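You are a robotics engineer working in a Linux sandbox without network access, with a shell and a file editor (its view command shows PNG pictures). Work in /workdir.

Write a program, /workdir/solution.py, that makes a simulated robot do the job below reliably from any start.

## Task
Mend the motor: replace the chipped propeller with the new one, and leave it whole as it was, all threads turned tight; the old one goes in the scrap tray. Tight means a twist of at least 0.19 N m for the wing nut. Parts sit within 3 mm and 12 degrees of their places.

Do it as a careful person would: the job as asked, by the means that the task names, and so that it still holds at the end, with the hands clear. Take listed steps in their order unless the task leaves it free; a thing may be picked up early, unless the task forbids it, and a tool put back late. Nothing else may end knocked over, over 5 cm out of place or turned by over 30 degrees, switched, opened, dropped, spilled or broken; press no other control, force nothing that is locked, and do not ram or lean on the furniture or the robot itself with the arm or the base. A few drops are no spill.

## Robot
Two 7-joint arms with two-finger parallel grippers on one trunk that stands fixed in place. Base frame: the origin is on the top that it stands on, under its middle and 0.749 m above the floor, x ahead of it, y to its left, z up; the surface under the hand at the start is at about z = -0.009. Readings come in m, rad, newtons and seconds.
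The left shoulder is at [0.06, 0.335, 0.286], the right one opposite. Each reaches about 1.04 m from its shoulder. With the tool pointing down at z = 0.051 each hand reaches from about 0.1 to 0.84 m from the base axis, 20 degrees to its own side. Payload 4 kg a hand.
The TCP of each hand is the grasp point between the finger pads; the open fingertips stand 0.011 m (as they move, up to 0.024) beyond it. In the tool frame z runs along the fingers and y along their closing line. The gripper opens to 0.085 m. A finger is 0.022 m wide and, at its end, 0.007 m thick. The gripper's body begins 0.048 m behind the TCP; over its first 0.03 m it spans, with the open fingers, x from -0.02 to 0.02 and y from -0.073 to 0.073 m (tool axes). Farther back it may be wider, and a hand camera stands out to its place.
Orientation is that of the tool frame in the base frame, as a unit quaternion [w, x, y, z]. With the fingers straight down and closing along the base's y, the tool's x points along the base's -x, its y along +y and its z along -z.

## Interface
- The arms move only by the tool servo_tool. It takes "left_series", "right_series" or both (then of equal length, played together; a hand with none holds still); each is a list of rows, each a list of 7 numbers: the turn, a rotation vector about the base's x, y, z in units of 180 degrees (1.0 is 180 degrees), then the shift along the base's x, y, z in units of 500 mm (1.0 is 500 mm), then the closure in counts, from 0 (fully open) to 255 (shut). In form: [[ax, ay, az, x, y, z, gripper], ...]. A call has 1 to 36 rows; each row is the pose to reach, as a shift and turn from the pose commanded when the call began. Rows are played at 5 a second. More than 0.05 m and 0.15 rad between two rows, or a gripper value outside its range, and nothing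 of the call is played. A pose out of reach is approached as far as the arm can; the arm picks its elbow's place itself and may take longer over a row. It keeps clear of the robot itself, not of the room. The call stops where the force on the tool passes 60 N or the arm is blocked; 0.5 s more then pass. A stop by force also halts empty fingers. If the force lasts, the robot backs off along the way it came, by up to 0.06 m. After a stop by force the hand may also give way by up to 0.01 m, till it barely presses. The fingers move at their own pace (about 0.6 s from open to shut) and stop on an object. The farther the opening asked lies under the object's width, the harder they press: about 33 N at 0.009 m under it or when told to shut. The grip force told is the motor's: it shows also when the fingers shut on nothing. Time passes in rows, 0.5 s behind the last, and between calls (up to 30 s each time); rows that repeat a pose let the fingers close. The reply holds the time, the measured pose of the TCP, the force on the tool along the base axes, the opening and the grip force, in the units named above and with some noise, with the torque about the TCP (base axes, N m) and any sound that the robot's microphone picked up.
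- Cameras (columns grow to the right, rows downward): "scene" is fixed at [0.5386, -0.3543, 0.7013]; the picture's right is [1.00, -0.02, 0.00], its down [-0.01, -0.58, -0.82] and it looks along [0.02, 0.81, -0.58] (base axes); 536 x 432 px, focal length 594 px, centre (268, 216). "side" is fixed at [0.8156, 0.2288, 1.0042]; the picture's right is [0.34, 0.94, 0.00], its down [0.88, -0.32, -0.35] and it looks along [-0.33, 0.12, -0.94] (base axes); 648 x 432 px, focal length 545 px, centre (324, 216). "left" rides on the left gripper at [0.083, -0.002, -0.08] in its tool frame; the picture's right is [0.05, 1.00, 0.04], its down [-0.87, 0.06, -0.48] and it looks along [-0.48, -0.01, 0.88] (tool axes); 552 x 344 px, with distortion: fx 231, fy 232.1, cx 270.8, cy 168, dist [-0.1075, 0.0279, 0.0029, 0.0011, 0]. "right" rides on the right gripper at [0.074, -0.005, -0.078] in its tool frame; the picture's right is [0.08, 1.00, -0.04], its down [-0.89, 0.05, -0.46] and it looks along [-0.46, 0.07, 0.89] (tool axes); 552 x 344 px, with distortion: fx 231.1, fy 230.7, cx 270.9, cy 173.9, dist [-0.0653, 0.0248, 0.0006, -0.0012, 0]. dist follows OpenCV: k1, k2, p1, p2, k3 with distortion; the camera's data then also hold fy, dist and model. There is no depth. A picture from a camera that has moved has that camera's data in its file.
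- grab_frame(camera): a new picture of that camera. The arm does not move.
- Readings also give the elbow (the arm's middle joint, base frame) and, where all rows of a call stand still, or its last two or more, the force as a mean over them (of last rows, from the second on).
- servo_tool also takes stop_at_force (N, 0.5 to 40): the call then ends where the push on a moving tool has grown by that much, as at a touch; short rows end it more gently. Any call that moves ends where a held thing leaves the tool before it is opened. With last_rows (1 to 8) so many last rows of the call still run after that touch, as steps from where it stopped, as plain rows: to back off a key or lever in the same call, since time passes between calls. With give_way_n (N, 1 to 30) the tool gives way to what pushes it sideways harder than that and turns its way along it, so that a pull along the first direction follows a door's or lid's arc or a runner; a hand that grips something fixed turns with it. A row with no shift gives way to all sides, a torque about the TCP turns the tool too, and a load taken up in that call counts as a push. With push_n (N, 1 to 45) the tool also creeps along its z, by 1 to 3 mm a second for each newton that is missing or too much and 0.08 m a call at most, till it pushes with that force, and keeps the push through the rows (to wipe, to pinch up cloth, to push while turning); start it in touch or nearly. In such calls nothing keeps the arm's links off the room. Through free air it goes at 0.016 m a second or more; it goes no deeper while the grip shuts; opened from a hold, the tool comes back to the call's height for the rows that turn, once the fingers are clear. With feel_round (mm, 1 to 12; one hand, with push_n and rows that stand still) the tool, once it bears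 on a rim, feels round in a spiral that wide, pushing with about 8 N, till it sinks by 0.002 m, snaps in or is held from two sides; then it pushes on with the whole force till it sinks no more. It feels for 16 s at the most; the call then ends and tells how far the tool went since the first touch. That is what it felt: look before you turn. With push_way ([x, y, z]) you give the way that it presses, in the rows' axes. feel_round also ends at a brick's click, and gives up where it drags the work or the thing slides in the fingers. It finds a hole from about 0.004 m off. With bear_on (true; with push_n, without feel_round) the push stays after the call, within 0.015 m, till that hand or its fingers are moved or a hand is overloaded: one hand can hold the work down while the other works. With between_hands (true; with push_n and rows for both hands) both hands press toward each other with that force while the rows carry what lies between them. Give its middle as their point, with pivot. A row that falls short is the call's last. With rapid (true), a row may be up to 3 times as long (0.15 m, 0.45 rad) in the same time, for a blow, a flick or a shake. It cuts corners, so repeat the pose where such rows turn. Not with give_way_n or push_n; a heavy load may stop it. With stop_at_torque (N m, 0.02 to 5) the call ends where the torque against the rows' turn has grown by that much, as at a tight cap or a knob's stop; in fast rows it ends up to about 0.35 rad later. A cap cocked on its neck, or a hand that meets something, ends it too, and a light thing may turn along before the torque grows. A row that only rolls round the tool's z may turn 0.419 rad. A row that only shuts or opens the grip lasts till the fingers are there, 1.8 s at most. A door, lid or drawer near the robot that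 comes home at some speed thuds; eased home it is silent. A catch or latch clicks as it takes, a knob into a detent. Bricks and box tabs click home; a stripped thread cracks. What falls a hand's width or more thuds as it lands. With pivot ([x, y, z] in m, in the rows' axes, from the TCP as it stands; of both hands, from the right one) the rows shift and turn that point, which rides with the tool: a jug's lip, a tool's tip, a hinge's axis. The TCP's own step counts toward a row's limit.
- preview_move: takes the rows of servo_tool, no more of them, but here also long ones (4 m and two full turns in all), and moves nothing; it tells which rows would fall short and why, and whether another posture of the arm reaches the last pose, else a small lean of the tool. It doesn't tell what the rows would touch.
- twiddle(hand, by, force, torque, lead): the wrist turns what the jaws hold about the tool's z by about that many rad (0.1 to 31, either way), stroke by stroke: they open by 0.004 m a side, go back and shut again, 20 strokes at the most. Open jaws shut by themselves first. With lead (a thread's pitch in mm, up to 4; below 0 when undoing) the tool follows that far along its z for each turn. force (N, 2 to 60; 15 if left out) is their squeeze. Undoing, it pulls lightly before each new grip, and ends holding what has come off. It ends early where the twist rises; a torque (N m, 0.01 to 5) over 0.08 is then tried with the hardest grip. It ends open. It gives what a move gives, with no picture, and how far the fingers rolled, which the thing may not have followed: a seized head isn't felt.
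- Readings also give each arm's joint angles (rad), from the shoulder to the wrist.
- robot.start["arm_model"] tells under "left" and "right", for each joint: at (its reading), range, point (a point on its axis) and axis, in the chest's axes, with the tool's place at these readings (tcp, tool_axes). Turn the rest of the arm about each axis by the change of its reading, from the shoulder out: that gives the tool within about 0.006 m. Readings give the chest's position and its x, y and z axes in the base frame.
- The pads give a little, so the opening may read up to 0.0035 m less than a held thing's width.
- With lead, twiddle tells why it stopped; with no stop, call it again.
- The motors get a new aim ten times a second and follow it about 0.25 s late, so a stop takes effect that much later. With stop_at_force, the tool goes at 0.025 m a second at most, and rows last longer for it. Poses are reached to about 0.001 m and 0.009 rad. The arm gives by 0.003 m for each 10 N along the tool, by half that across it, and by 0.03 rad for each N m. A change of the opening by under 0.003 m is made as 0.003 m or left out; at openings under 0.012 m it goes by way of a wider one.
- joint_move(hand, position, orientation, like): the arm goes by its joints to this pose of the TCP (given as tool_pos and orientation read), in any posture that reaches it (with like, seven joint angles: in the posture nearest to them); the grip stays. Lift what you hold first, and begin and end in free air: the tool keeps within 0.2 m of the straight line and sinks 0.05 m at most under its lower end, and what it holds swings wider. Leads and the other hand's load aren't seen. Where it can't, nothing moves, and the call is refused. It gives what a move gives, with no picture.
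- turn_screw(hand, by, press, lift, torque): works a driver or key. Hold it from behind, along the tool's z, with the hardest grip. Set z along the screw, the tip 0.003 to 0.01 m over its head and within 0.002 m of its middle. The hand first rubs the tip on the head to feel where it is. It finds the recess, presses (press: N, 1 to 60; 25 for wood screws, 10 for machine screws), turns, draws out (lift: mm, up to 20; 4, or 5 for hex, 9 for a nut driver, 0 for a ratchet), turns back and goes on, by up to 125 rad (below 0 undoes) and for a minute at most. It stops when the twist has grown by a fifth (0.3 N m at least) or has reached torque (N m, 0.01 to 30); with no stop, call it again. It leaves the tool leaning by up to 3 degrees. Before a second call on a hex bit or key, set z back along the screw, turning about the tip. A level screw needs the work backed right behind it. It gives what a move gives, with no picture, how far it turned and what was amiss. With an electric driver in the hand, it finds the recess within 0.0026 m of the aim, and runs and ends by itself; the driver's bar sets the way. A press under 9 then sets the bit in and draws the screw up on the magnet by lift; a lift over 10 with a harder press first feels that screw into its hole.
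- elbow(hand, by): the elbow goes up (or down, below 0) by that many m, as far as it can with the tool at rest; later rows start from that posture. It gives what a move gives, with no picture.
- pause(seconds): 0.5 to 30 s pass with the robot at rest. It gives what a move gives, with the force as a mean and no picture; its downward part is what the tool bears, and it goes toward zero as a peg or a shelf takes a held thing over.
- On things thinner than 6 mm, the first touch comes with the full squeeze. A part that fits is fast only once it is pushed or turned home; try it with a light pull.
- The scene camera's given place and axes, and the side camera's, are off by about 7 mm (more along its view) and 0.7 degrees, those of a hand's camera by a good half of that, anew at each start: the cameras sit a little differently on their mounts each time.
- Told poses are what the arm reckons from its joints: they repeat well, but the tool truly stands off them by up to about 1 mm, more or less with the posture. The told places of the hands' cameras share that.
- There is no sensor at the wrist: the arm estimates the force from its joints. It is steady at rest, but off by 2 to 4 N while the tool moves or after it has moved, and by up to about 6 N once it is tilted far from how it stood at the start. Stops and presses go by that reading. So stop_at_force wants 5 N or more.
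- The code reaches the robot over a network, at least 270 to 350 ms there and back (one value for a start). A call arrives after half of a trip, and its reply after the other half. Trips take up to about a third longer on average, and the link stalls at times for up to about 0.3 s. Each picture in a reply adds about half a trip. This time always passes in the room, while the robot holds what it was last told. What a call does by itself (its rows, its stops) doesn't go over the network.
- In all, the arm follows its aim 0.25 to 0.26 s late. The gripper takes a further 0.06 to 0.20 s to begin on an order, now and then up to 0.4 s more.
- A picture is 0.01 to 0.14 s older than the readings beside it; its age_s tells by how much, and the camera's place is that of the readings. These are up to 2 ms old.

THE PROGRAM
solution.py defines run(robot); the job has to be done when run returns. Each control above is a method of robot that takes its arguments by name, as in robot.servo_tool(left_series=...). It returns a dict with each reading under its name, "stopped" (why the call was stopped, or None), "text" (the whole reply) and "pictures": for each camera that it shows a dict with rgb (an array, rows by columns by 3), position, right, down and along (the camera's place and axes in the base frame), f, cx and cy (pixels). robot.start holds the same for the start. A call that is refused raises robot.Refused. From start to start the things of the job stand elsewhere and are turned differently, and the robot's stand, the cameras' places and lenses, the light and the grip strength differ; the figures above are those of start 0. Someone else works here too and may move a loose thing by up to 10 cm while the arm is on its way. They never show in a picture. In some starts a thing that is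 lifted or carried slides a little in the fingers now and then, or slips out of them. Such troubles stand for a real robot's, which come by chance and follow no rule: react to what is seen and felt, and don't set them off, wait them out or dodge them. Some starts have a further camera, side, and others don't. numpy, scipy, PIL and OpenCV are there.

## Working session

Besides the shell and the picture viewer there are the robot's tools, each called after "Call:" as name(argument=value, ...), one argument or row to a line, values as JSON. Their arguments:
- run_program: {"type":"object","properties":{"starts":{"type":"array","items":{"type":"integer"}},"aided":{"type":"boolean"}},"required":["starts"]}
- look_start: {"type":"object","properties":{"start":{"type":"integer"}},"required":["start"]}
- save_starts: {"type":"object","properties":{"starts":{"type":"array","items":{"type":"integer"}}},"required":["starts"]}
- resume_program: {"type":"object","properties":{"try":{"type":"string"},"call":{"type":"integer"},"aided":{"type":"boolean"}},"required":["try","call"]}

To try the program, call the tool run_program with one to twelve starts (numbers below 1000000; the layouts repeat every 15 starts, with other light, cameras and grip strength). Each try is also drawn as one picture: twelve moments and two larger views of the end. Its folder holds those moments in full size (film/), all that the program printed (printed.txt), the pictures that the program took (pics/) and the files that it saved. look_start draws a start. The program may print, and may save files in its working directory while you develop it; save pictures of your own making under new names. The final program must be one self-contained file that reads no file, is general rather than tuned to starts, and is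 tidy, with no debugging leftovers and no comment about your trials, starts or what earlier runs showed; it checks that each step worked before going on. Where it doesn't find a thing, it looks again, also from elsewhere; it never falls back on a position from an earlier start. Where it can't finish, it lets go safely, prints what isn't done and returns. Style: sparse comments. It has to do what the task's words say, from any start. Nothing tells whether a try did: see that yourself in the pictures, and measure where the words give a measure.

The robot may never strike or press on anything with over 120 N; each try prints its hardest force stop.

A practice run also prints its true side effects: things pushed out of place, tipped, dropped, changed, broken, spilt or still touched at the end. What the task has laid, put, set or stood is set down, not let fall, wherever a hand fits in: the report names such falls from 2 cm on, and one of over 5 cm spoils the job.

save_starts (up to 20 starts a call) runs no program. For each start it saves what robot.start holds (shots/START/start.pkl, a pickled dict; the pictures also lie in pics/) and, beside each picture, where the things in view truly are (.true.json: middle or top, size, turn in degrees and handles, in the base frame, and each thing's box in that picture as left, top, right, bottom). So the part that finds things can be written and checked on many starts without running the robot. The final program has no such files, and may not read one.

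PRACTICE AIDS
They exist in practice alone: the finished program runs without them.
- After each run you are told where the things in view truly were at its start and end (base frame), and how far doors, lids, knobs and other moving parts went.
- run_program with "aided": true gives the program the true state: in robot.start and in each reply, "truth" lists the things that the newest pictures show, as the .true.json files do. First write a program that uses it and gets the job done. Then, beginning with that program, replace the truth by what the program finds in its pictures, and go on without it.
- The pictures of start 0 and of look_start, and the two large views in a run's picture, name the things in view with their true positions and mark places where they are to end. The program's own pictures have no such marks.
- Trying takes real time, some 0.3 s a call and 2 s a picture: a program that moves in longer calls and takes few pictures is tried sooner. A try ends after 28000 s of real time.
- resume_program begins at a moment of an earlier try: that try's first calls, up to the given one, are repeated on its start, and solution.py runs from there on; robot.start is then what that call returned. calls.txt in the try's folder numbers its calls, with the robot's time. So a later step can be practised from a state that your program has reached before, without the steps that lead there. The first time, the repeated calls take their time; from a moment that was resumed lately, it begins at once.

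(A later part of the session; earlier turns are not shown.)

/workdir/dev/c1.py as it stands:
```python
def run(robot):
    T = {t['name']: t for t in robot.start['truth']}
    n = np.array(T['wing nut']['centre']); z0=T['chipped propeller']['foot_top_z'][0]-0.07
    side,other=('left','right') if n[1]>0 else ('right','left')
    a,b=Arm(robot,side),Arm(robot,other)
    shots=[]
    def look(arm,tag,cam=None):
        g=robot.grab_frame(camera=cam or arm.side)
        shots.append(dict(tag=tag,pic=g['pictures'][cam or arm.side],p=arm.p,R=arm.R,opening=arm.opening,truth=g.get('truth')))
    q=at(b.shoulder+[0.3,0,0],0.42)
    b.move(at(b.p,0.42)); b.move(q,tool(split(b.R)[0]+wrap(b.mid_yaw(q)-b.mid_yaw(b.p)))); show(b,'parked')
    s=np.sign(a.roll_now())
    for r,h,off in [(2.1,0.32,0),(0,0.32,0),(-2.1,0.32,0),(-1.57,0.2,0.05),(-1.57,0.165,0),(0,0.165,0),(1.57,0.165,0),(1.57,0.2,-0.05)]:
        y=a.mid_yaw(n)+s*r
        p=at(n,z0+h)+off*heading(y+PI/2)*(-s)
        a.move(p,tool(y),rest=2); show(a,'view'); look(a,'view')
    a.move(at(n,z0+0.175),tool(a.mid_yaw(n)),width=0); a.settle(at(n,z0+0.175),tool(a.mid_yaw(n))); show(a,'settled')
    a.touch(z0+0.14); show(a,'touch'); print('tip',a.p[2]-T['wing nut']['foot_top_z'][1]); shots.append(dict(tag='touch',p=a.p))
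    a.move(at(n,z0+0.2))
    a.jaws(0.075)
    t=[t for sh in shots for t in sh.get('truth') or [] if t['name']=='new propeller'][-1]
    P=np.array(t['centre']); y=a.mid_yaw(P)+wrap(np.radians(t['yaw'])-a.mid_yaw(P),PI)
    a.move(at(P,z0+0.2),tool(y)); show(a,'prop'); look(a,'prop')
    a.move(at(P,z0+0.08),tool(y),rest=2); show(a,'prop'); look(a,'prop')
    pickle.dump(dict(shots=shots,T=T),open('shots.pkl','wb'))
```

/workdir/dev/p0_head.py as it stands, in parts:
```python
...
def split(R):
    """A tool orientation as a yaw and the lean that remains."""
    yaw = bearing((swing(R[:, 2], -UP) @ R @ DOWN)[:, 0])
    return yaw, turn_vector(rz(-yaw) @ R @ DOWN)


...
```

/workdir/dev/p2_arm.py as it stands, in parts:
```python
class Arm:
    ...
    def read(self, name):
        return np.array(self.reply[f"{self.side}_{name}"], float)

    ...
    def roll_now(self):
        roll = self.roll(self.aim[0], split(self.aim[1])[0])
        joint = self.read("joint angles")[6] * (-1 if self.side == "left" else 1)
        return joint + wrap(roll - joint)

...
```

Call:
run_program(
  starts=[11,6,4,17],
  aided=true,
)

```text
start 11: the program ran to its end; ended at 54 s after 26 calls; force stops 0; side effects: none; picture: runs/010_start11/film.png
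truly, at the start (base frame, m): new propeller middle [0.158, -0.123, 0.015], turned 176.0 degrees; zinc anode washer middle [0.23, -0.372, 0.107], turned -84.0 degrees; wing nut middle [0.23, -0.372, 0.122], turned -84.0 degrees; chipped propeller middle [0.23, -0.372, 0.085], turned -84.0 degrees; scrap tray top [0.275, -0.565, 0.002], turned -93.0 degrees; leaflet middle [0.516, -0.246, 0.131], turned -80.0 degrees; scrap tray middle [0.275, -0.565, 0.009], turned -93.0 degrees; yellow plug middle [0.367, 0.099, 0.006], turned -104.0 degrees
truly, at the end (base frame, m): new propeller middle [0.158, -0.123, 0.015], turned 176.0 degrees; zinc anode washer middle [0.23, -0.372, 0.107], turned -84.0 degrees; wing nut middle [0.23, -0.372, 0.122], turned -84.0 degrees; chipped propeller middle [0.23, -0.372, 0.085], turned -84.0 degrees; scrap tray top [0.275, -0.565, 0.002], turned -93.0 degrees; yellow plug middle [0.367, 0.099, 0.006], turned -104.0 degrees; leaflet middle [0.516, -0.246, 0.131], turned -80.0 degrees
parked t=4.9 p [0.3592 0.3294 0.4199] err [-0.9 -0.5 -0.1] yaw 42.7 roll -2.40 lean [-0.1  0.1] F [ 2.9  0.8 -0.1] Mz 0.16 open 0.0851 gf 0.1 j [0.218 1.536 2.391] el 0.706  
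view t=7.9 p [ 0.2298 -0.3727  0.3178] err [-0.2 -0.7 -0.2] yaw 45.6 roll -2.10 lean [-0.1  0. ] F [-0.4  1.  -2.1] Mz 0.11 open 0.0851 gf 0.0 j [ 0.356  2.089 -2.363] el 0.6789  
view t=13.0 p [ 0.2295 -0.3726  0.3176] err [-0.5 -0.6 -0.4] yaw 166.0 roll -0.00 lean [ 0.1 -0.2] F [-0.4  0.9 -0.9] Mz 0.03 open 0.0851 gf 0.1 j [ 0.668  2.096 -0.75 ] el 0.642  
view t=19.5 p [ 0.2301 -0.3722  0.3177] err [ 0.1 -0.2 -0.3] yaw -73.7 roll 2.10 lean [0.  0.3] F [-0.9  0.2 -0.7] Mz 0.2 open 0.0851 gf 0.0 j [0.693 2.096 1.131] el 0.614  
view t=22.4 p [ 0.2784 -0.3847  0.1981] err [-0.1 -0.7  0.1] yaw -103.9 roll 1.57 lean [-0.1  0.1] F [-1.6 -0.3 -1.3] Mz 0.05 open 0.0851 gf 0.1 j [1.246 2.325 0.853] el 0.6632  
view t=24.9 p [ 0.2292 -0.3724  0.1632] err [-0.8 -0.4  0.2] yaw -103.8 roll 1.57 lean [-0.   0.2] F [-1.4  1.1 -1.6] Mz 0.26 open 0.0851 gf 0.0 j [1.157 2.515 0.766] el 0.6641  
view t=29.4 p [ 0.2294 -0.3721  0.1631] err [-0.6 -0.1  0.1] yaw 166.1 roll 0.00 lean [ 0.2 -0.3] F [ 0.7  1.2 -0.9] Mz 0.17 open 0.0851 gf 0.1 j [ 0.93   2.51  -0.286] el 0.7001  
view t=33.9 p [ 0.2301 -0.372   0.1625] err [ 0.1  0.  -0.5] yaw 76.5 roll -1.57 lean [-0.1 -0.1] F [-1.2  1.9  0.4] Mz 0.17 open 0.0851 gf 0.1 j [ 0.653  2.51  -1.712] el 0.7031  
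view t=36.4 p [ 0.2781 -0.3842  0.1981] err [-0.5 -0.3  0.1] yaw 76.5 roll -1.57 lean [-0.1 -0.1] F [-0.1  1.1 -0.5] Mz 0.18 open 0.0851 gf 0.0 j [ 0.675  2.318 -1.634] el 0.7049  
settled t=40.9 p [ 0.2299 -0.372   0.173 ] err [-0.1  0.   0. ] yaw 166.1 roll 0.00 lean [ 0.  -0.2] F [-1.5  0.3 -1.6] Mz 0.25 open 0.0 gf 35.7 j [ 0.833  2.485 -0.293] el 0.6991  
touch t=44.3 p [ 0.2299 -0.372   0.1506] err [0. 0. 0.] yaw 166.1 roll -0.00 lean [ 0.  -0.2] F [-1.5  0.8  0.5] Mz 0.13 open 0.0 gf 35.2 j [ 0.387  2.525 -0.04 ] el 0.706 stopped in row 12 (right hand): the force on the tool changed by as much as was asked; the commanded 
tip 0.017600000000000005
prop t=50.6 p [ 0.1575 -0.1228  0.1978] err [-0.5  0.2 -0.2] yaw 175.9 roll -1.20 lean [0.1 0. ] F [-0.6 -0.2 -1.1] Mz 0.08 open 0.0747 gf 0.0 j [-0.576  2.274 -1.171] el 0.7059  
prop t=53.4 p [ 0.1573 -0.1231  0.0781] err [-0.7 -0.1  0.1] yaw 175.9 roll -1.20 lean [0.1 0. ] F [-1.1  0.1 -2.3] Mz 0.08 open 0.0747 gf 0.2 j [-0.408  2.496 -1.642] el 0.682

start 6: the program ran to its end; ended at 52 s after 27 calls; force stops 0; side effects: none; picture: runs/010_start6/film.png
truly, at the start (base frame, m): new propeller middle [0.244, -0.322, 0.016], turned 113.0 degrees; zinc anode washer middle [0.209, -0.601, 0.108], turned -88.0 degrees; wing nut middle [0.209, -0.601, 0.126], turned -119.0 degrees; chipped propeller middle [0.209, -0.601, 0.086], turned -88.0 degrees; scrap tray top [0.214, -0.81, 0.002], turned -96.0 degrees; scrap tray middle [0.214, -0.81, 0.01], turned -96.0 degrees; yellow plug middle [0.396, -0.123, 0.007], turned -133.0 degrees
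truly, at the end (base frame, m): new propeller middle [0.244, -0.322, 0.016], turned 113.0 degrees; zinc anode washer middle [0.209, -0.601, 0.108], turned -88.0 degrees; wing nut middle [0.209, -0.601, 0.126], turned -119.0 degrees; chipped propeller middle [0.209, -0.601, 0.086], turned -88.0 degrees; scrap tray top [0.214, -0.81, 0.002], turned -96.0 degrees; yellow plug middle [0.396, -0.123, 0.007], turned -133.0 degrees; leaflet middle [0.487, -0.519, 0.132], turned -95.0 degrees
an [-0.1  0. ] F [ 0.4 -1.  -0.6] Mz 0.03 open 0.0853 gf 0.0 j [0.274 1.538 2.381] el 0.706  
view t=7.5 p [ 0.2092 -0.6006  0.3189] err [ 0.2  0.4 -0.1] yaw -1.3 roll -2.10 lean [-0.   0.2] F [ 0.3 -0.5 -2.8] Mz -0.09 open 0.0853 gf 0.0 j [-0.119  1.806 -2.096] el 0.7072  
view t=12.6 p [ 0.2092 -0.6006  0.319 ] err [0.2 0.4 0. ] yaw 119.0 roll -0.00 lean [-0.1 -0.2] F [-1.2 -0.5 -1.8] Mz -0.01 open 0.0853 gf 0.1 j [-0.077  1.806  0.007] el 0.7069  
view t=17.7 p [ 0.2093 -0.6006  0.3197] err [0.3 0.4 0.7] yaw -120.9 roll 2.10 lean [0.1 0.1] F [-1.4 -2.9 -1.6] Mz 0.05 open 0.0853 gf 0.1 j [-0.042  1.808  2.105] el 0.7071  
view t=20.6 p [ 0.2331 -0.6449  0.1991] err [ 0.  -0.1  0.1] yaw -151.0 roll 1.57 lean [-0.2  0.1] F [-0.1 -2.2 -1.9] Mz 0.07 open 0.0853 gf 0.0 j [0.014 1.943 1.581] el 0.6927  
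view t=23.0 p [ 0.2092 -0.6012  0.1643] err [ 0.2 -0.2  0.3] yaw -151.0 roll 1.57 lean [-0.2  0.1] F [-1.2 -1.3 -2.1] Mz 0.13 open 0.0853 gf 0.0 j [0.012 2.147 1.581] el 0.6971  
view t=27.5 p [ 0.2091 -0.6008  0.164 ] err [0.1 0.2 0. ] yaw 118.9 roll 0.00 lean [ 0.  -0.3] F [ 0.4 -1.2 -2.1] Mz 0.26 open 0.0853 gf 0.0 j [0.302 2.155 0.108] el 0.6969  
view t=31.9 p [ 0.2095 -0.6005  0.164 ] err [0.5 0.5 0. ] yaw 28.8 roll -1.57 lean [ 0.1 -0. ] F [ 0.1 -0.7 -0.2] Mz 0.03 open 0.0853 gf 0.2 j [ 0.613  2.166 -1.351] el 0.6952  
view t=34.4 p [ 0.2332 -0.6442  0.1991] err [0.1 0.6 0.1] yaw 28.8 roll -1.57 lean [ 0.1 -0. ] F [ 0.6  0.2 -2.5] Mz 0.05 open 0.0853 gf 0.0 j [ 0.569  1.962 -1.37 ] el 0.6899  
settled t=40.0 p [ 0.2091 -0.6008  0.1743] err [0.3 0.4 0.6] yaw 118.8 roll 0.00 lean [-0.1  0.2] F [ 1.6 -0.1  0.8] Mz 0.21 open 0.0 gf 26.3 j [0.295 2.145 0.094] el 0.699  
touch t=42.6 p [ 0.2094 -0.6006  0.1591] err [0. 0. 0.] yaw 118.8 roll -0.00 lean [-0.1  0.1] F [-1.5 -0.8 -0.6] Mz 0.32 open 0.0 gf 26.0 j [0.291 2.169 0.11 ] el 0.6959 stopped in row 9 (right hand): the force on the tool changed by as much as was asked; the commanded  
tip 0.02309999999999998
prop t=48.8 p [ 0.2433 -0.3221  0.1985] err [-0.7 -0.1 -0.5] yaw 113.3 roll -1.21 lean [-0.  -0.2] F [ 0.3 -0.2 -4. ] Mz -0.03 open 0.0756 gf 0.0 j [-0.314  2.379 -1.1  ] el 0.7011  
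prop t=51.3 p [ 0.2433 -0.3225  0.1267] err [0. 0. 0.] yaw 113.3 roll -1.21 lean [-0.1 -0.1] F [ 0.2 -1.8  0.6] Mz 0.04 open 0.0756 gf 0.1 j [-0.789  2.531 -1.353] el 0.7048  ['right hand out of reach, approached as far as the arm can: row 3 (row 3: joint 4 at its end (1 is at the shoulder); short by 0.008 m and 0.0 rad)']

start 4: the program ran to its end; ended at 56 s after 29 calls; force stops 0; side effects: none; picture: runs/010_start4/film.png
truly, at the start (base frame, m): new propeller middle [0.478, 0.155, 0.01], turned -42.0 degrees; zinc anode washer middle [0.531, 0.378, 0.101], turned 43.0 degrees; wing nut middle [0.531, 0.378, 0.117], turned -139.0 degrees; chipped propeller middle [0.531, 0.378, 0.08], turned 43.0 degrees; scrap tray top [0.667, 0.496, -0.004], turned 50.0 degrees; leaflet middle [0.368, 0.677, 0.126], turned 45.0 degrees; scrap tray middle [0.667, 0.496, 0.004], turned 50.0 degrees
truly, at the end (base frame, m): new propeller middle [0.478, 0.155, 0.01], turned -42.0 degrees; zinc anode washer middle [0.531, 0.378, 0.101], turned 43.0 degrees; wing nut middle [0.531, 0.378, 0.117], turned -139.0 degrees; chipped propeller middle [0.531, 0.378, 0.08], turned 43.0 degrees; scrap tray top [0.667, 0.496, -0.004], turned 50.0 degrees; yellow plug middle [0.111, 0.157, 0.001], turned 62.0 degrees; scrap tray middle [0.667, 0.496, 0.004], turned 50.0 degrees
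parked t=5.0 p [ 0.3597 -0.3303  0.4199] err [-0.3 -0.4 -0.1] yaw -46.7 roll 2.33 lean [0.2 0.2] F [-1.3 -1.2 -0.3] Mz -0.01 open 0.0852 gf 0.2 j [0.323 1.539 2.321] el 0.706  
view t=8.0 p [0.5313 0.3776 0.3131] err [ 0.3 -0.4  0.1] yaw -53.7 roll 2.10 lean [ 0.1 -0.2] F [-1.8 -0.8  0.2] Mz 0.01 open 0.0852 gf 0.2 j [ 0.129  1.342 -2.054] el 0.6739  
view t=13.4 p [0.5314 0.3781 0.3132] err [0.4 0.1 0.2] yaw -174.3 roll 0.00 lean [-0.2 -0.1] F [-0.8 -1.6 -0.1] Mz 0.09 open 0.0852 gf 0.1 j [-0.305  1.321 -0.105] el 0.6699  
view t=18.6 p [0.5309 0.3786 0.3131] err [-0.1  0.6  0.1] yaw 65.6 roll -2.10 lean [-0.   0.2] F [-1.  -0.9  0.8] Mz 0.15 open 0.0852 gf 0.0 j [-0.784  1.314  1.81 ] el 0.6559  
view t=21.6 p [0.5804 0.3832 0.1928] err [-0.3  0.1 -0.2] yaw 95.8 roll -1.57 lean [ 0.1 -0.1] F [-0.5 -0.5  0.3] Mz 0.0 open 0.0852 gf 0.0 j [-0.574  1.384  1.283] el 0.617  
view t=24.1 p [0.5309 0.3783 0.1581] err [-0.1  0.3  0.1] yaw 95.8 roll -1.57 lean [ 0.1 -0.1] F [-0.3  0.2  1.7] Mz 0.01 open 0.0852 gf 0.0 j [-0.599  1.623  1.229] el 0.6299  
view t=28.7 p [0.5314 0.3785 0.1584] err [0.4 0.5 0.4] yaw -174.4 roll 0.00 lean [0.  0.1] F [-1.  -0.3 -0.4] Mz 0.08 open 0.0852 gf 0.1 j [-0.175  1.635 -0.089] el 0.6459  
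view t=33.3 p [0.5314 0.3781 0.1581] err [0.4 0.1 0.1] yaw -84.1 roll 1.57 lean [ 0.2 -0.1] F [-1.  -0.6 -0.6] Mz 0.06 open 0.0852 gf 0.0 j [ 0.213  1.649 -1.449] el 0.6461  
view t=35.8 p [0.5804 0.3833 0.1925] err [-0.3  0.3 -0.5] yaw -84.2 roll 1.57 lean [ 0.1 -0.1] F [-1.7 -1.1  0.3] Mz 0.08 open 0.0852 gf 0.0 j [ 0.222  1.41  -1.457] el 0.6319  
settled t=44.0 p [0.5311 0.3789 0.1687] err [0.1 0.4 0.5] yaw -174.3 roll -0.00 lean [ 0.3 -0.1] F [-0.6 -0.8  0.9] Mz -0.02 open 0.0 gf 28.8 j [-0.166  1.62  -0.075] el 0.6481  
touch t=46.8 p [0.5309 0.3788 0.152 ] err [0. 0. 0.] yaw -174.3 roll -0.00 lean [ 0.3 -0.1] F [-1.9 -1.1  1.8] Mz 0.09 open 0.0 gf 28.8 j [-0.162  1.642 -0.079] el 0.6441 stopped in row 10 (left hand): the force on the tool changed by as much as was asked; the commanded  
tip 0.023999999999999994
prop t=52.9 p [0.478  0.1541 0.193 ] err [ 0.  -0.9  0. ] yaw 138.1 roll -0.34 lean [-0.2 -0.1] F [-1.7 -0.9 -0.2] Mz -0.09 open 0.0752 gf 0.0 j [-0.401  1.648  0.138] el 0.6581  
prop t=55.7 p [0.4782 0.155  0.0729] err [ 0.2  0.  -0.1] yaw 138.2 roll -0.34 lean [-0.3  0. ] F [-2.  -1.8 -0.7] Mz -0.08 open 0.0752 gf 0.1 j [-0.323  1.794  0.061] el 0.617

start 17: the program ran to its end; ended at 52 s after 26 calls; force stops 0; side effects: none; picture: runs/010_start17/film.png
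truly, at the start (base frame, m): new propeller middle [0.257, 0.358, 0.008], turned 137.0 degrees; zinc anode washer middle [0.467, 0.462, 0.1], turned 50.0 degrees; wing nut middle [0.467, 0.462, 0.118], turned -19.0 degrees; chipped propeller middle [0.467, 0.462, 0.078], turned 50.0 degrees; scrap tray top [0.575, 0.6, -0.005], turned 31.0 degrees; leaflet middle [0.225, 0.701, 0.124], turned 56.0 degrees; scrap tray middle [0.575, 0.6, 0.002], turned 31.0 degrees
truly, at the end (base frame, m): new propeller middle [0.257, 0.358, 0.008], turned 137.0 degrees; zinc anode washer middle [0.467, 0.462, 0.1], turned 50.0 degrees; wing nut middle [0.467, 0.462, 0.118], turned -19.0 degrees; chipped propeller middle [0.467, 0.462, 0.078], turned 50.0 degrees; scrap tray top [0.575, 0.6, -0.005], turned 31.0 degrees; leaflet middle [0.225, 0.701, 0.124], turned 56.0 degrees; scrap tray middle [0.575, 0.6, 0.002], turned 31.0 degrees
err [ 0.3 -0.1  0. ] yaw -50.4 roll 2.26 lean [-0.1 -0. ] F [-0.5  1.7  0.2] Mz 0.08 open 0.0851 gf 0.0 j [0.37  1.538 2.246] el 0.7062  
view t=8.3 p [0.4672 0.4622 0.311 ] err [0.2 0.2 0. ] yaw -41.7 roll 2.10 lean [0.  0.3] F [ 0.8  1.1 -0.4] Mz -0.01 open 0.0851 gf 0.1 j [ 0.433  1.508 -1.974] el 0.6869  
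view t=13.3 p [0.4674 0.4622 0.3109] err [ 0.4  0.2 -0.1] yaw -162.2 roll 0.00 lean [-0.2 -0.1] F [ 1.3 -1.  -1.5] Mz 0.05 open 0.0851 gf 0.0 j [0.075 1.496 0.024] el 0.689  
view t=18.3 p [0.4669 0.4626 0.3108] err [-0.1  0.6 -0.2] yaw 77.7 roll -2.10 lean [-0.   0.2] F [-0.2  0.7 -1. ] Mz 0.0 open 0.0851 gf 0.1 j [-0.283  1.491  2.021] el 0.6868  
view t=21.2 p [0.5144 0.4777 0.1906] err [-0.2  0.2 -0.4] yaw 107.8 roll -1.57 lean [ 0.1 -0.1] F [ 1.3 -0.8 -0.5] Mz 0.05 open 0.0851 gf 0.0 j [-0.152  1.569  1.501] el 0.653  
view t=23.6 p [0.4673 0.4621 0.1564] err [0.3 0.1 0.4] yaw 107.8 roll -1.57 lean [ 0.1 -0.1] F [ 0.4  0.1 -1.4] Mz 0.03 open 0.0851 gf 0.1 j [-0.157  1.794  1.489] el 0.6629  
view t=28.0 p [0.4672 0.4618 0.1565] err [ 0.2 -0.2  0.5] yaw -162.1 roll 0.00 lean [ 0.2 -0. ] F [ 0.3 -0.1  0. ] Mz 0.0 open 0.0851 gf 0.1 j [0.234 1.806 0.133] el 0.6631  
view t=32.4 p [0.4669 0.4618 0.156 ] err [-0.1 -0.2  0. ] yaw -72.3 roll 1.57 lean [-0.  -0.2] F [ 0.   0.  -0.5] Mz -0.1 open 0.0851 gf 0.0 j [ 0.632  1.82  -1.21 ] el 0.6529  
view t=34.8 p [0.5144 0.4776 0.1904] err [-0.2  0.2 -0.6] yaw -72.3 roll 1.57 lean [-0.  -0.2] F [-0.2  0.7 -1. ] Mz 0.2 open 0.0851 gf 0.1 j [ 0.635  1.595 -1.243] el 0.6421  
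settled t=39.0 p [0.467  0.4623 0.166 ] err [0.  0.3 0. ] yaw -162.1 roll -0.00 lean [0. 0.] F [ 0.8  1.2 -0.5] Mz 0.02 open 0.0 gf 25.6 j [0.23  1.794 0.122] el 0.6659  
touch t=41.5 p [0.467  0.4619 0.1521] err [0. 0. 0.] yaw -162.1 roll 0.00 lean [0. 0.] F [-0.4  0.1  1. ] Mz 0.13 open 0.0 gf 25.5 j [0.227 1.813 0.126] el 0.662 stopped in row 8 (left hand): the force on the tool changed by as much as was asked; the commanded p 
tip 0.02410000000000001
prop t=47.7 p [0.2569 0.3581 0.191 ] err [-0.1  0.1  0. ] yaw 137.1 roll -0.89 lean [-0.2  0.2] F [1.4 1.2 0.7] Mz 0.08 open 0.0751 gf 0.1 j [0.028 2.377 0.89 ] el 0.7049  
prop t=51.4 p [0.2571 0.3583 0.1078] err [0. 0. 0.] yaw 137.2 roll -0.89 lean [-0.3  0. ] F [-0.9  0.8  0.3] Mz 0.11 open 0.0751 gf 0.1 j [-0.627  2.531  0.572] el 0.6982  ['left hand out of reach, approached as far as the arm can: row 4 (row 4: joint 4 at its end (1 is at the shoulder); short by 0.025 m and 0.0 rad)']
```

```bash
cd /workdir; cat > dev/dbg.py <<'E'
import pickle
_log=open('log.txt','w')
def log(*a): print(*a,file=_log,flush=True)
def show(a,tag):
    y,l=split(a.R)
    log(tag,'t=%.1f'%a.reply['time'],'p',a.p,'err',((a.p-a.aim[0])*1000).round(1),'yaw %.1f roll %.2f'%(np.degrees(y),a.roll_now()),'lean',np.degrees(l[:2]).round(1),'F',a.read('force'),'Mz',a.read('moment')[2],'open',a.opening,'gf',a.read('grip_force'),'j',a.read('joint angles')[[2,3,6]],'el',a.read('elbow')[2],str(a.reply['stopped'] or '')[:100],
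      [l[:200] for l in a.reply['text'].split('\n') if not l.startswith(('left_','right_','chest','time','left joints','right joints','stopped'))] or '')
E
sed -i "s/print('tip'/log('tip'/" dev/c1.py
cat dev/p0_head.py dev/p2_arm.py dev/dbg.py dev/c1.py > solution.py
```

```text
(no output)
```

Call:
run_program(
  starts=[0,1,3,5,7,8,9,10,12,13,14,19],
  aided=true,
)

```text
start 0: the program ran to its end; ended at 54 s after 26 calls; force stops 0; side effects: none; picture: runs/011_start0/film.png
truly, at the start (base frame, m): new propeller middle [0.381, 0.322, 0.008], turned -70.0 degrees; zinc anode washer middle [0.505, 0.412, 0.099], turned 46.0 degrees; wing nut middle [0.505, 0.412, 0.114], turned 46.0 degrees; chipped propeller middle [0.505, 0.412, 0.078], turned 46.0 degrees; scrap tray top [0.649, 0.559, -0.006], turned 54.0 degrees; leaflet middle [0.399, 0.677, 0.123], turned 47.0 degrees; yellow plug middle [0.092, 0.183, -0.002], turned 9.0 degrees
truly, at the end (base frame, m): new propeller middle [0.381, 0.322, 0.008], turned -70.0 degrees; zinc anode washer middle [0.505, 0.412, 0.099], turned 46.0 degrees; wing nut middle [0.505, 0.412, 0.114], turned 46.0 degrees; chipped propeller middle [0.505, 0.412, 0.078], turned 46.0 degrees; scrap tray top [0.649, 0.559, -0.006], turned 54.0 degrees; yellow plug middle [0.092, 0.183, -0.002], turned 9.0 degrees; leaflet middle [0.399, 0.677, 0.123], turned 47.0 degrees; scrap tray middle [0.649, 0.559, 0.002], turned 54.0 degrees

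start 1: the program ran to its end; ended at 53 s after 27 calls; force stops 0; side effects: none; picture: runs/011_start1/film.png
truly, at the start (base frame, m): new propeller middle [0.288, 0.158, 0.009], turned -179.0 degrees; zinc anode washer middle [0.444, 0.307, 0.1], turned 44.0 degrees; wing nut middle [0.444, 0.307, 0.117], turned -48.0 degrees; chipped propeller middle [0.444, 0.307, 0.079], turned 44.0 degrees; scrap tray top [0.601, 0.43, -0.005], turned 26.0 degrees; leaflet middle [0.257, 0.589, 0.124], turned 49.0 degrees; scrap tray middle [0.601, 0.43, 0.003], turned 26.0 degrees
truly, at the end (base frame, m): new propeller middle [0.288, 0.158, 0.009], turned -179.0 degrees; zinc anode washer middle [0.444, 0.307, 0.1], turned 44.0 degrees; wing nut middle [0.444, 0.307, 0.117], turned -48.0 degrees; chipped propeller middle [0.444, 0.307, 0.079], turned 44.0 degrees; scrap tray top [0.601, 0.43, -0.005], turned 26.0 degrees; yellow plug middle [-0.058, 0.102, 0.0], turned 92.0 degrees; scrap tray middle [0.601, 0.43, 0.003], turned 26.0 degrees; leaflet middle [0.257, 0.589, 0.124], turned 49.0 degrees

start 3: the program ran to its end; ended at 55 s after 29 calls; force stops 0; side effects: none; picture: runs/011_start3/film.png
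truly, at the start (base frame, m): new propeller middle [0.281, 0.29, 0.011], turned -41.0 degrees; zinc anode washer middle [0.5, 0.37, 0.103], turned 44.0 degrees; wing nut middle [0.5, 0.37, 0.118], turned 44.0 degrees; chipped propeller middle [0.5, 0.37, 0.081], turned 44.0 degrees; scrap tray top [0.621, 0.512, -0.002], turned 33.0 degrees; leaflet middle [0.36, 0.656, 0.127], turned 31.0 degrees; scrap tray middle [0.621, 0.512, 0.005], turned 33.0 degrees
truly, at the end (base frame, m): new propeller middle [0.281, 0.29, 0.011], turned -41.0 degrees; zinc anode washer middle [0.5, 0.37, 0.103], turned 44.0 degrees; wing nut middle [0.5, 0.37, 0.118], turned 44.0 degrees; chipped propeller middle [0.5, 0.37, 0.081], turned 44.0 degrees; scrap tray top [0.621, 0.512, -0.002], turned 33.0 degrees; yellow plug middle [0.066, 0.166, 0.002], turned 86.0 degrees; leaflet middle [0.36, 0.656, 0.127], turned 31.0 degrees; scrap tray middle [0.621, 0.512, 0.005], turned 33.0 degrees

start 5: the program ran to its end; ended at 55 s after 27 calls; force stops 0; side effects: none; picture: runs/011_start5/film.png
truly, at the start (base frame, m): new propeller middle [0.423, 0.225, 0.012], turned -171.0 degrees; zinc anode washer middle [0.467, 0.446, 0.104], turned 52.0 degrees; wing nut middle [0.467, 0.446, 0.119], turned 52.0 degrees; chipped propeller middle [0.467, 0.446, 0.082], turned 52.0 degrees; scrap tray top [0.595, 0.594, -0.001], turned 60.0 degrees; leaflet middle [0.231, 0.627, 0.128], turned 38.0 degrees; scrap tray middle [0.595, 0.594, 0.006], turned 60.0 degrees
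truly, at the end (base frame, m): new propeller middle [0.423, 0.225, 0.012], turned -171.0 degrees; zinc anode washer middle [0.467, 0.446, 0.104], turned 52.0 degrees; wing nut middle [0.467, 0.446, 0.119], turned 52.0 degrees; chipped propeller middle [0.467, 0.446, 0.082], turned 52.0 degrees; scrap tray top [0.595, 0.594, -0.001], turned 60.0 degrees; yellow plug middle [0.063, 0.2, 0.003], turned 36.0 degrees; scrap tray middle [0.595, 0.594, 0.006], turned 60.0 degrees; leaflet middle [0.231, 0.627, 0.128], turned 38.0 degrees

start 7: the program ran to its end; ended at 52 s after 26 calls; force stops 0; side effects: none; picture: runs/011_start7/film.png
truly, at the start (base frame, m): new propeller middle [0.492, 0.188, 0.012], turned -152.0 degrees; zinc anode washer middle [0.468, 0.384, 0.104], turned 47.0 degrees; wing nut middle [0.468, 0.384, 0.119], turned 47.0 degrees; chipped propeller middle [0.468, 0.384, 0.082], turned 47.0 degrees; scrap tray top [0.585, 0.554, -0.001], turned 60.0 degrees; leaflet middle [0.315, 0.633, 0.128], turned 57.0 degrees; scrap tray middle [0.585, 0.554, 0.006], turned 60.0 degrees; yellow plug middle [0.071, 0.143, 0.003], turned 106.0 degrees
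truly, at the end (base frame, m): new propeller middle [0.492, 0.188, 0.012], turned -152.0 degrees; zinc anode washer middle [0.468, 0.384, 0.104], turned 47.0 degrees; wing nut middle [0.468, 0.384, 0.119], turned 47.0 degrees; chipped propeller middle [0.468, 0.384, 0.082], turned 47.0 degrees; scrap tray top [0.585, 0.554, -0.001], turned 60.0 degrees; scrap tray middle [0.585, 0.554, 0.006], turned 60.0 degrees; yellow plug middle [0.071, 0.143, 0.003], turned 106.0 degrees

start 8: the program ran to its end; ended at 52 s after 26 calls; force stops 0; side effects: none; picture: runs/011_start8/film.png
truly, at the start (base frame, m): new propeller middle [0.339, 0.211, 0.009], turned 15.0 degrees; zinc anode washer middle [0.499, 0.415, 0.1], turned 48.0 degrees; wing nut middle [0.499, 0.415, 0.118], turned -72.0 degrees; chipped propeller middle [0.499, 0.415, 0.079], turned 48.0 degrees; scrap tray top [0.607, 0.558, -0.005], turned 53.0 degrees; leaflet middle [0.21, 0.585, 0.124], turned 54.0 degrees
truly, at the end (base frame, m): new propeller middle [0.339, 0.211, 0.009], turned 15.0 degrees; zinc anode washer middle [0.499, 0.415, 0.1], turned 48.0 degrees; wing nut middle [0.499, 0.415, 0.118], turned -72.0 degrees; chipped propeller middle [0.499, 0.415, 0.079], turned 48.0 degrees; scrap tray top [0.607, 0.558, -0.005], turned 53.0 degrees; yellow plug middle [0.096, 0.184, -0.001], turned -5.0 degrees; leaflet middle [0.21, 0.585, 0.124], turned 54.0 degrees; scrap tray middle [0.607, 0.558, 0.003], turned 53.0 degrees

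start 9: the program ran to its end; ended at 59 s after 29 calls; force stops 0; side effects: none; picture: runs/011_start9/film.png
truly, at the start (base frame, m): new propeller middle [0.247, 0.198, 0.012], turned 92.0 degrees; zinc anode washer middle [0.437, 0.33, 0.104], turned 47.0 degrees; wing nut middle [0.437, 0.33, 0.121], turned 86.0 degrees; chipped propeller middle [0.437, 0.33, 0.082], turned 47.0 degrees; scrap tray top [0.554, 0.49, -0.001], turned 31.0 degrees; leaflet middle [0.228, 0.601, 0.128], turned 30.0 degrees; scrap tray middle [0.554, 0.49, 0.006], turned 31.0 degrees
truly, at the end (base frame, m): new propeller middle [0.247, 0.198, 0.012], turned 92.0 degrees; zinc anode washer middle [0.437, 0.33, 0.104], turned 47.0 degrees; wing nut middle [0.437, 0.33, 0.121], turned 86.0 degrees; chipped propeller middle [0.437, 0.33, 0.082], turned 47.0 degrees; scrap tray top [0.554, 0.49, -0.001], turned 31.0 degrees; yellow plug middle [0.007, 0.105, 0.003], turned 15.0 degrees; leaflet middle [0.228, 0.601, 0.128], turned 30.0 degrees; scrap tray middle [0.554, 0.49, 0.006], turned 31.0 degrees

start 10: the program ran to its end; ended at 58 s after 29 calls; force stops 0; side effects: none; picture: runs/011_start10/film.png
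truly, at the start (base frame, m): new propeller middle [0.252, 0.343, 0.007], turned -7.0 degrees; zinc anode washer middle [0.484, 0.414, 0.099], turned 49.0 degrees; wing nut middle [0.484, 0.414, 0.114], turned 49.0 degrees; chipped propeller middle [0.484, 0.414, 0.077], turned 49.0 degrees; scrap tray top [0.604, 0.547, -0.006], turned 43.0 degrees; leaflet middle [0.36, 0.69, 0.123], turned 52.0 degrees; scrap tray middle [0.604, 0.547, 0.001], turned 43.0 degrees
truly, at the end (base frame, m): new propeller middle [0.252, 0.343, 0.007], turned -7.0 degrees; zinc anode washer middle [0.484, 0.414, 0.099], turned 49.0 degrees; wing nut middle [0.484, 0.414, 0.114], turned 49.0 degrees; chipped propeller middle [0.484, 0.414, 0.077], turned 49.0 degrees; scrap tray top [0.604, 0.547, -0.006], turned 43.0 degrees; yellow plug middle [0.052, 0.185, -0.002], turned 59.0 degrees; leaflet middle [0.36, 0.69, 0.123], turned 52.0 degrees; scrap tray middle [0.604, 0.547, 0.001], turned 43.0 degrees

start 12: the program ran to its end; ended at 57 s after 29 calls; force stops 0; side effects: none; picture: runs/011_start12/film.png
truly, at the start (base frame, m): new propeller middle [0.289, 0.248, 0.011], turned -62.0 degrees; zinc anode washer middle [0.429, 0.416, 0.103], turned 51.0 degrees; wing nut middle [0.429, 0.416, 0.12], turned -42.0 degrees; chipped propeller middle [0.429, 0.416, 0.081], turned 51.0 degrees; scrap tray top [0.548, 0.584, -0.003], turned 38.0 degrees; leaflet middle [0.175, 0.644, 0.127], turned 49.0 degrees; scrap tray middle [0.548, 0.584, 0.005], turned 38.0 degrees
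truly, at the end (base frame, m): new propeller middle [0.289, 0.248, 0.011], turned -62.0 degrees; zinc anode washer middle [0.429, 0.416, 0.103], turned 51.0 degrees; wing nut middle [0.429, 0.416, 0.12], turned -42.0 degrees; chipped propeller middle [0.429, 0.416, 0.081], turned 51.0 degrees; scrap tray top [0.548, 0.584, -0.003], turned 38.0 degrees; yellow plug middle [-0.081, 0.122, 0.002], turned 97.0 degrees; leaflet middle [0.175, 0.644, 0.127], turned 49.0 degrees; scrap tray middle [0.548, 0.584, 0.005], turned 38.0 degrees

start 13: the program ran to its end; ended at 56 s after 29 calls; force stops 0; side effects: none; picture: runs/011_start13/film.png
truly, at the start (base frame, m): new propeller middle [0.35, 0.271, 0.008], turned -32.0 degrees; zinc anode washer middle [0.512, 0.374, 0.1], turned 45.0 degrees; wing nut middle [0.512, 0.374, 0.115], turned 45.0 degrees; chipped propeller middle [0.512, 0.374, 0.078], turned 45.0 degrees; scrap tray top [0.64, 0.497, -0.005], turned 52.0 degrees; leaflet middle [0.309, 0.563, 0.124], turned 50.0 degrees; yellow plug middle [0.091, 0.188, -0.001], turned 27.0 degrees; scrap tray middle [0.64, 0.497, 0.002], turned 52.0 degrees
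truly, at the end (base frame, m): new propeller middle [0.35, 0.271, 0.008], turned -32.0 degrees; zinc anode washer middle [0.512, 0.374, 0.1], turned 45.0 degrees; wing nut middle [0.512, 0.374, 0.115], turned 45.0 degrees; chipped propeller middle [0.512, 0.374, 0.078], turned 45.0 degrees; scrap tray top [0.64, 0.497, -0.005], turned 52.0 degrees; yellow plug middle [0.091, 0.188, -0.001], turned 27.0 degrees; leaflet middle [0.309, 0.563, 0.124], turned 50.0 degrees; scrap tray middle [0.64, 0.497, 0.002], turned 52.0 degrees

start 14: the program ran to its end; ended at 56 s after 29 calls; force stops 0; side effects: none; picture: runs/011_start14/film.png
truly, at the start (base frame, m): new propeller middle [0.305, 0.239, 0.01], turned 150.0 degrees; zinc anode washer middle [0.523, 0.398, 0.101], turned 44.0 degrees; wing nut middle [0.523, 0.398, 0.117], turned 44.0 degrees; chipped propeller middle [0.523, 0.398, 0.08], turned 44.0 degrees; scrap tray top [0.664, 0.549, -0.004], turned 52.0 degrees; leaflet middle [0.288, 0.587, 0.125], turned 35.0 degrees
truly, at the end (base frame, m): new propeller middle [0.305, 0.239, 0.01], turned 150.0 degrees; zinc anode washer middle [0.523, 0.398, 0.101], turned 44.0 degrees; wing nut middle [0.523, 0.398, 0.117], turned 44.0 degrees; chipped propeller middle [0.523, 0.398, 0.08], turned 44.0 degrees; scrap tray top [0.664, 0.549, -0.004], turned 52.0 degrees; yellow plug middle [0.059, 0.207, 0.001], turned 65.0 degrees; leaflet middle [0.288, 0.587, 0.125], turned 35.0 degrees

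start 19: the program ran to its end; ended at 54 s after 26 calls; force stops 0; side effects: none; picture: runs/011_start19/film.png
truly, at the start (base frame, m): new propeller middle [0.478, 0.155, 0.01], turned -42.0 degrees; zinc anode washer middle [0.531, 0.378, 0.101], turned 43.0 degrees; wing nut middle [0.531, 0.378, 0.117], turned -139.0 degrees; chipped propeller middle [0.531, 0.378, 0.08], turned 43.0 degrees; scrap tray top [0.667, 0.496, -0.004], turned 50.0 degrees; leaflet middle [0.368, 0.677, 0.126], turned 45.0 degrees; scrap tray middle [0.667, 0.496, 0.004], turned 50.0 degrees; yellow plug middle [0.111, 0.157, 0.001], turned 62.0 degrees
truly, at the end (base frame, m): new propeller middle [0.478, 0.155, 0.01], turned -42.0 degrees; zinc anode washer middle [0.531, 0.378, 0.101], turned 43.0 degrees; wing nut middle [0.531, 0.378, 0.117], turned -139.0 degrees; chipped propeller middle [0.531, 0.378, 0.08], turned 43.0 degrees; scrap tray top [0.667, 0.496, -0.004], turned 50.0 degrees; yellow plug middle [0.111, 0.157, 0.001], turned 62.0 degrees; scrap tray middle [0.667, 0.496, 0.004], turned 50.0 degrees
```

```bash
cd /workdir; grep -h "^tip" runs/011*/log.txt | cut -c1-11 | tr '\n' ' '; cat > dev/data.py <<'E'
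import pickle,glob,re,numpy as np,cv2
def load(pat='runs/01[01]_start*'):
    out={}
    for d in sorted(glob.glob(pat)):
        out[int(re.findall(r'start(\d+)',d)[0])]=pickle.load(open(d+'/shots.pkl','rb'))
    return dict(sorted(out.items()))
def sheet(ims,cols,path):
    h=max(i.shape[0] for i in ims);w=max(i.shape[1] for i in ims)
    M=np.zeros((h*((len(ims)+cols-1)//cols),w*cols,3),np.uint8)
    for k,i in enumerate(ims):
        if i.ndim==2: i=np.dstack([i]*3)
        M[k//cols*h:k//cols*h+i.shape[0],k%cols*w:k%cols*w+i.shape[1]]=np.clip(i,0,255)
    cv2.imwrite(path,M[:,:,::-1])
E
python3 - <<'E'
import sys; sys.path.insert(0,'dev')
from data import *
D=load()
ims=[]
for s,d in D.items():
    ims.append(cv2.resize(d['shots'][5]['pic']['rgb'][130:240,220:330],None,fx=2,fy=2,interpolation=cv2.INTER_CUBIC))
for s,d in D.items():
    ims.append(d['shots'][-1]['pic']['rgb'][30:250,165:385])
sheet(ims,8,'v/a.png')
E
```

```text
tip 0.02349 tip 0.02399 tip 0.02360 tip 0.02290 tip 0.02349 tip 0.02440 tip 0.0237 tip 0.02360 tip 0.02340 tip 0.02329 tip 0.0184 tip 0.01810 
```

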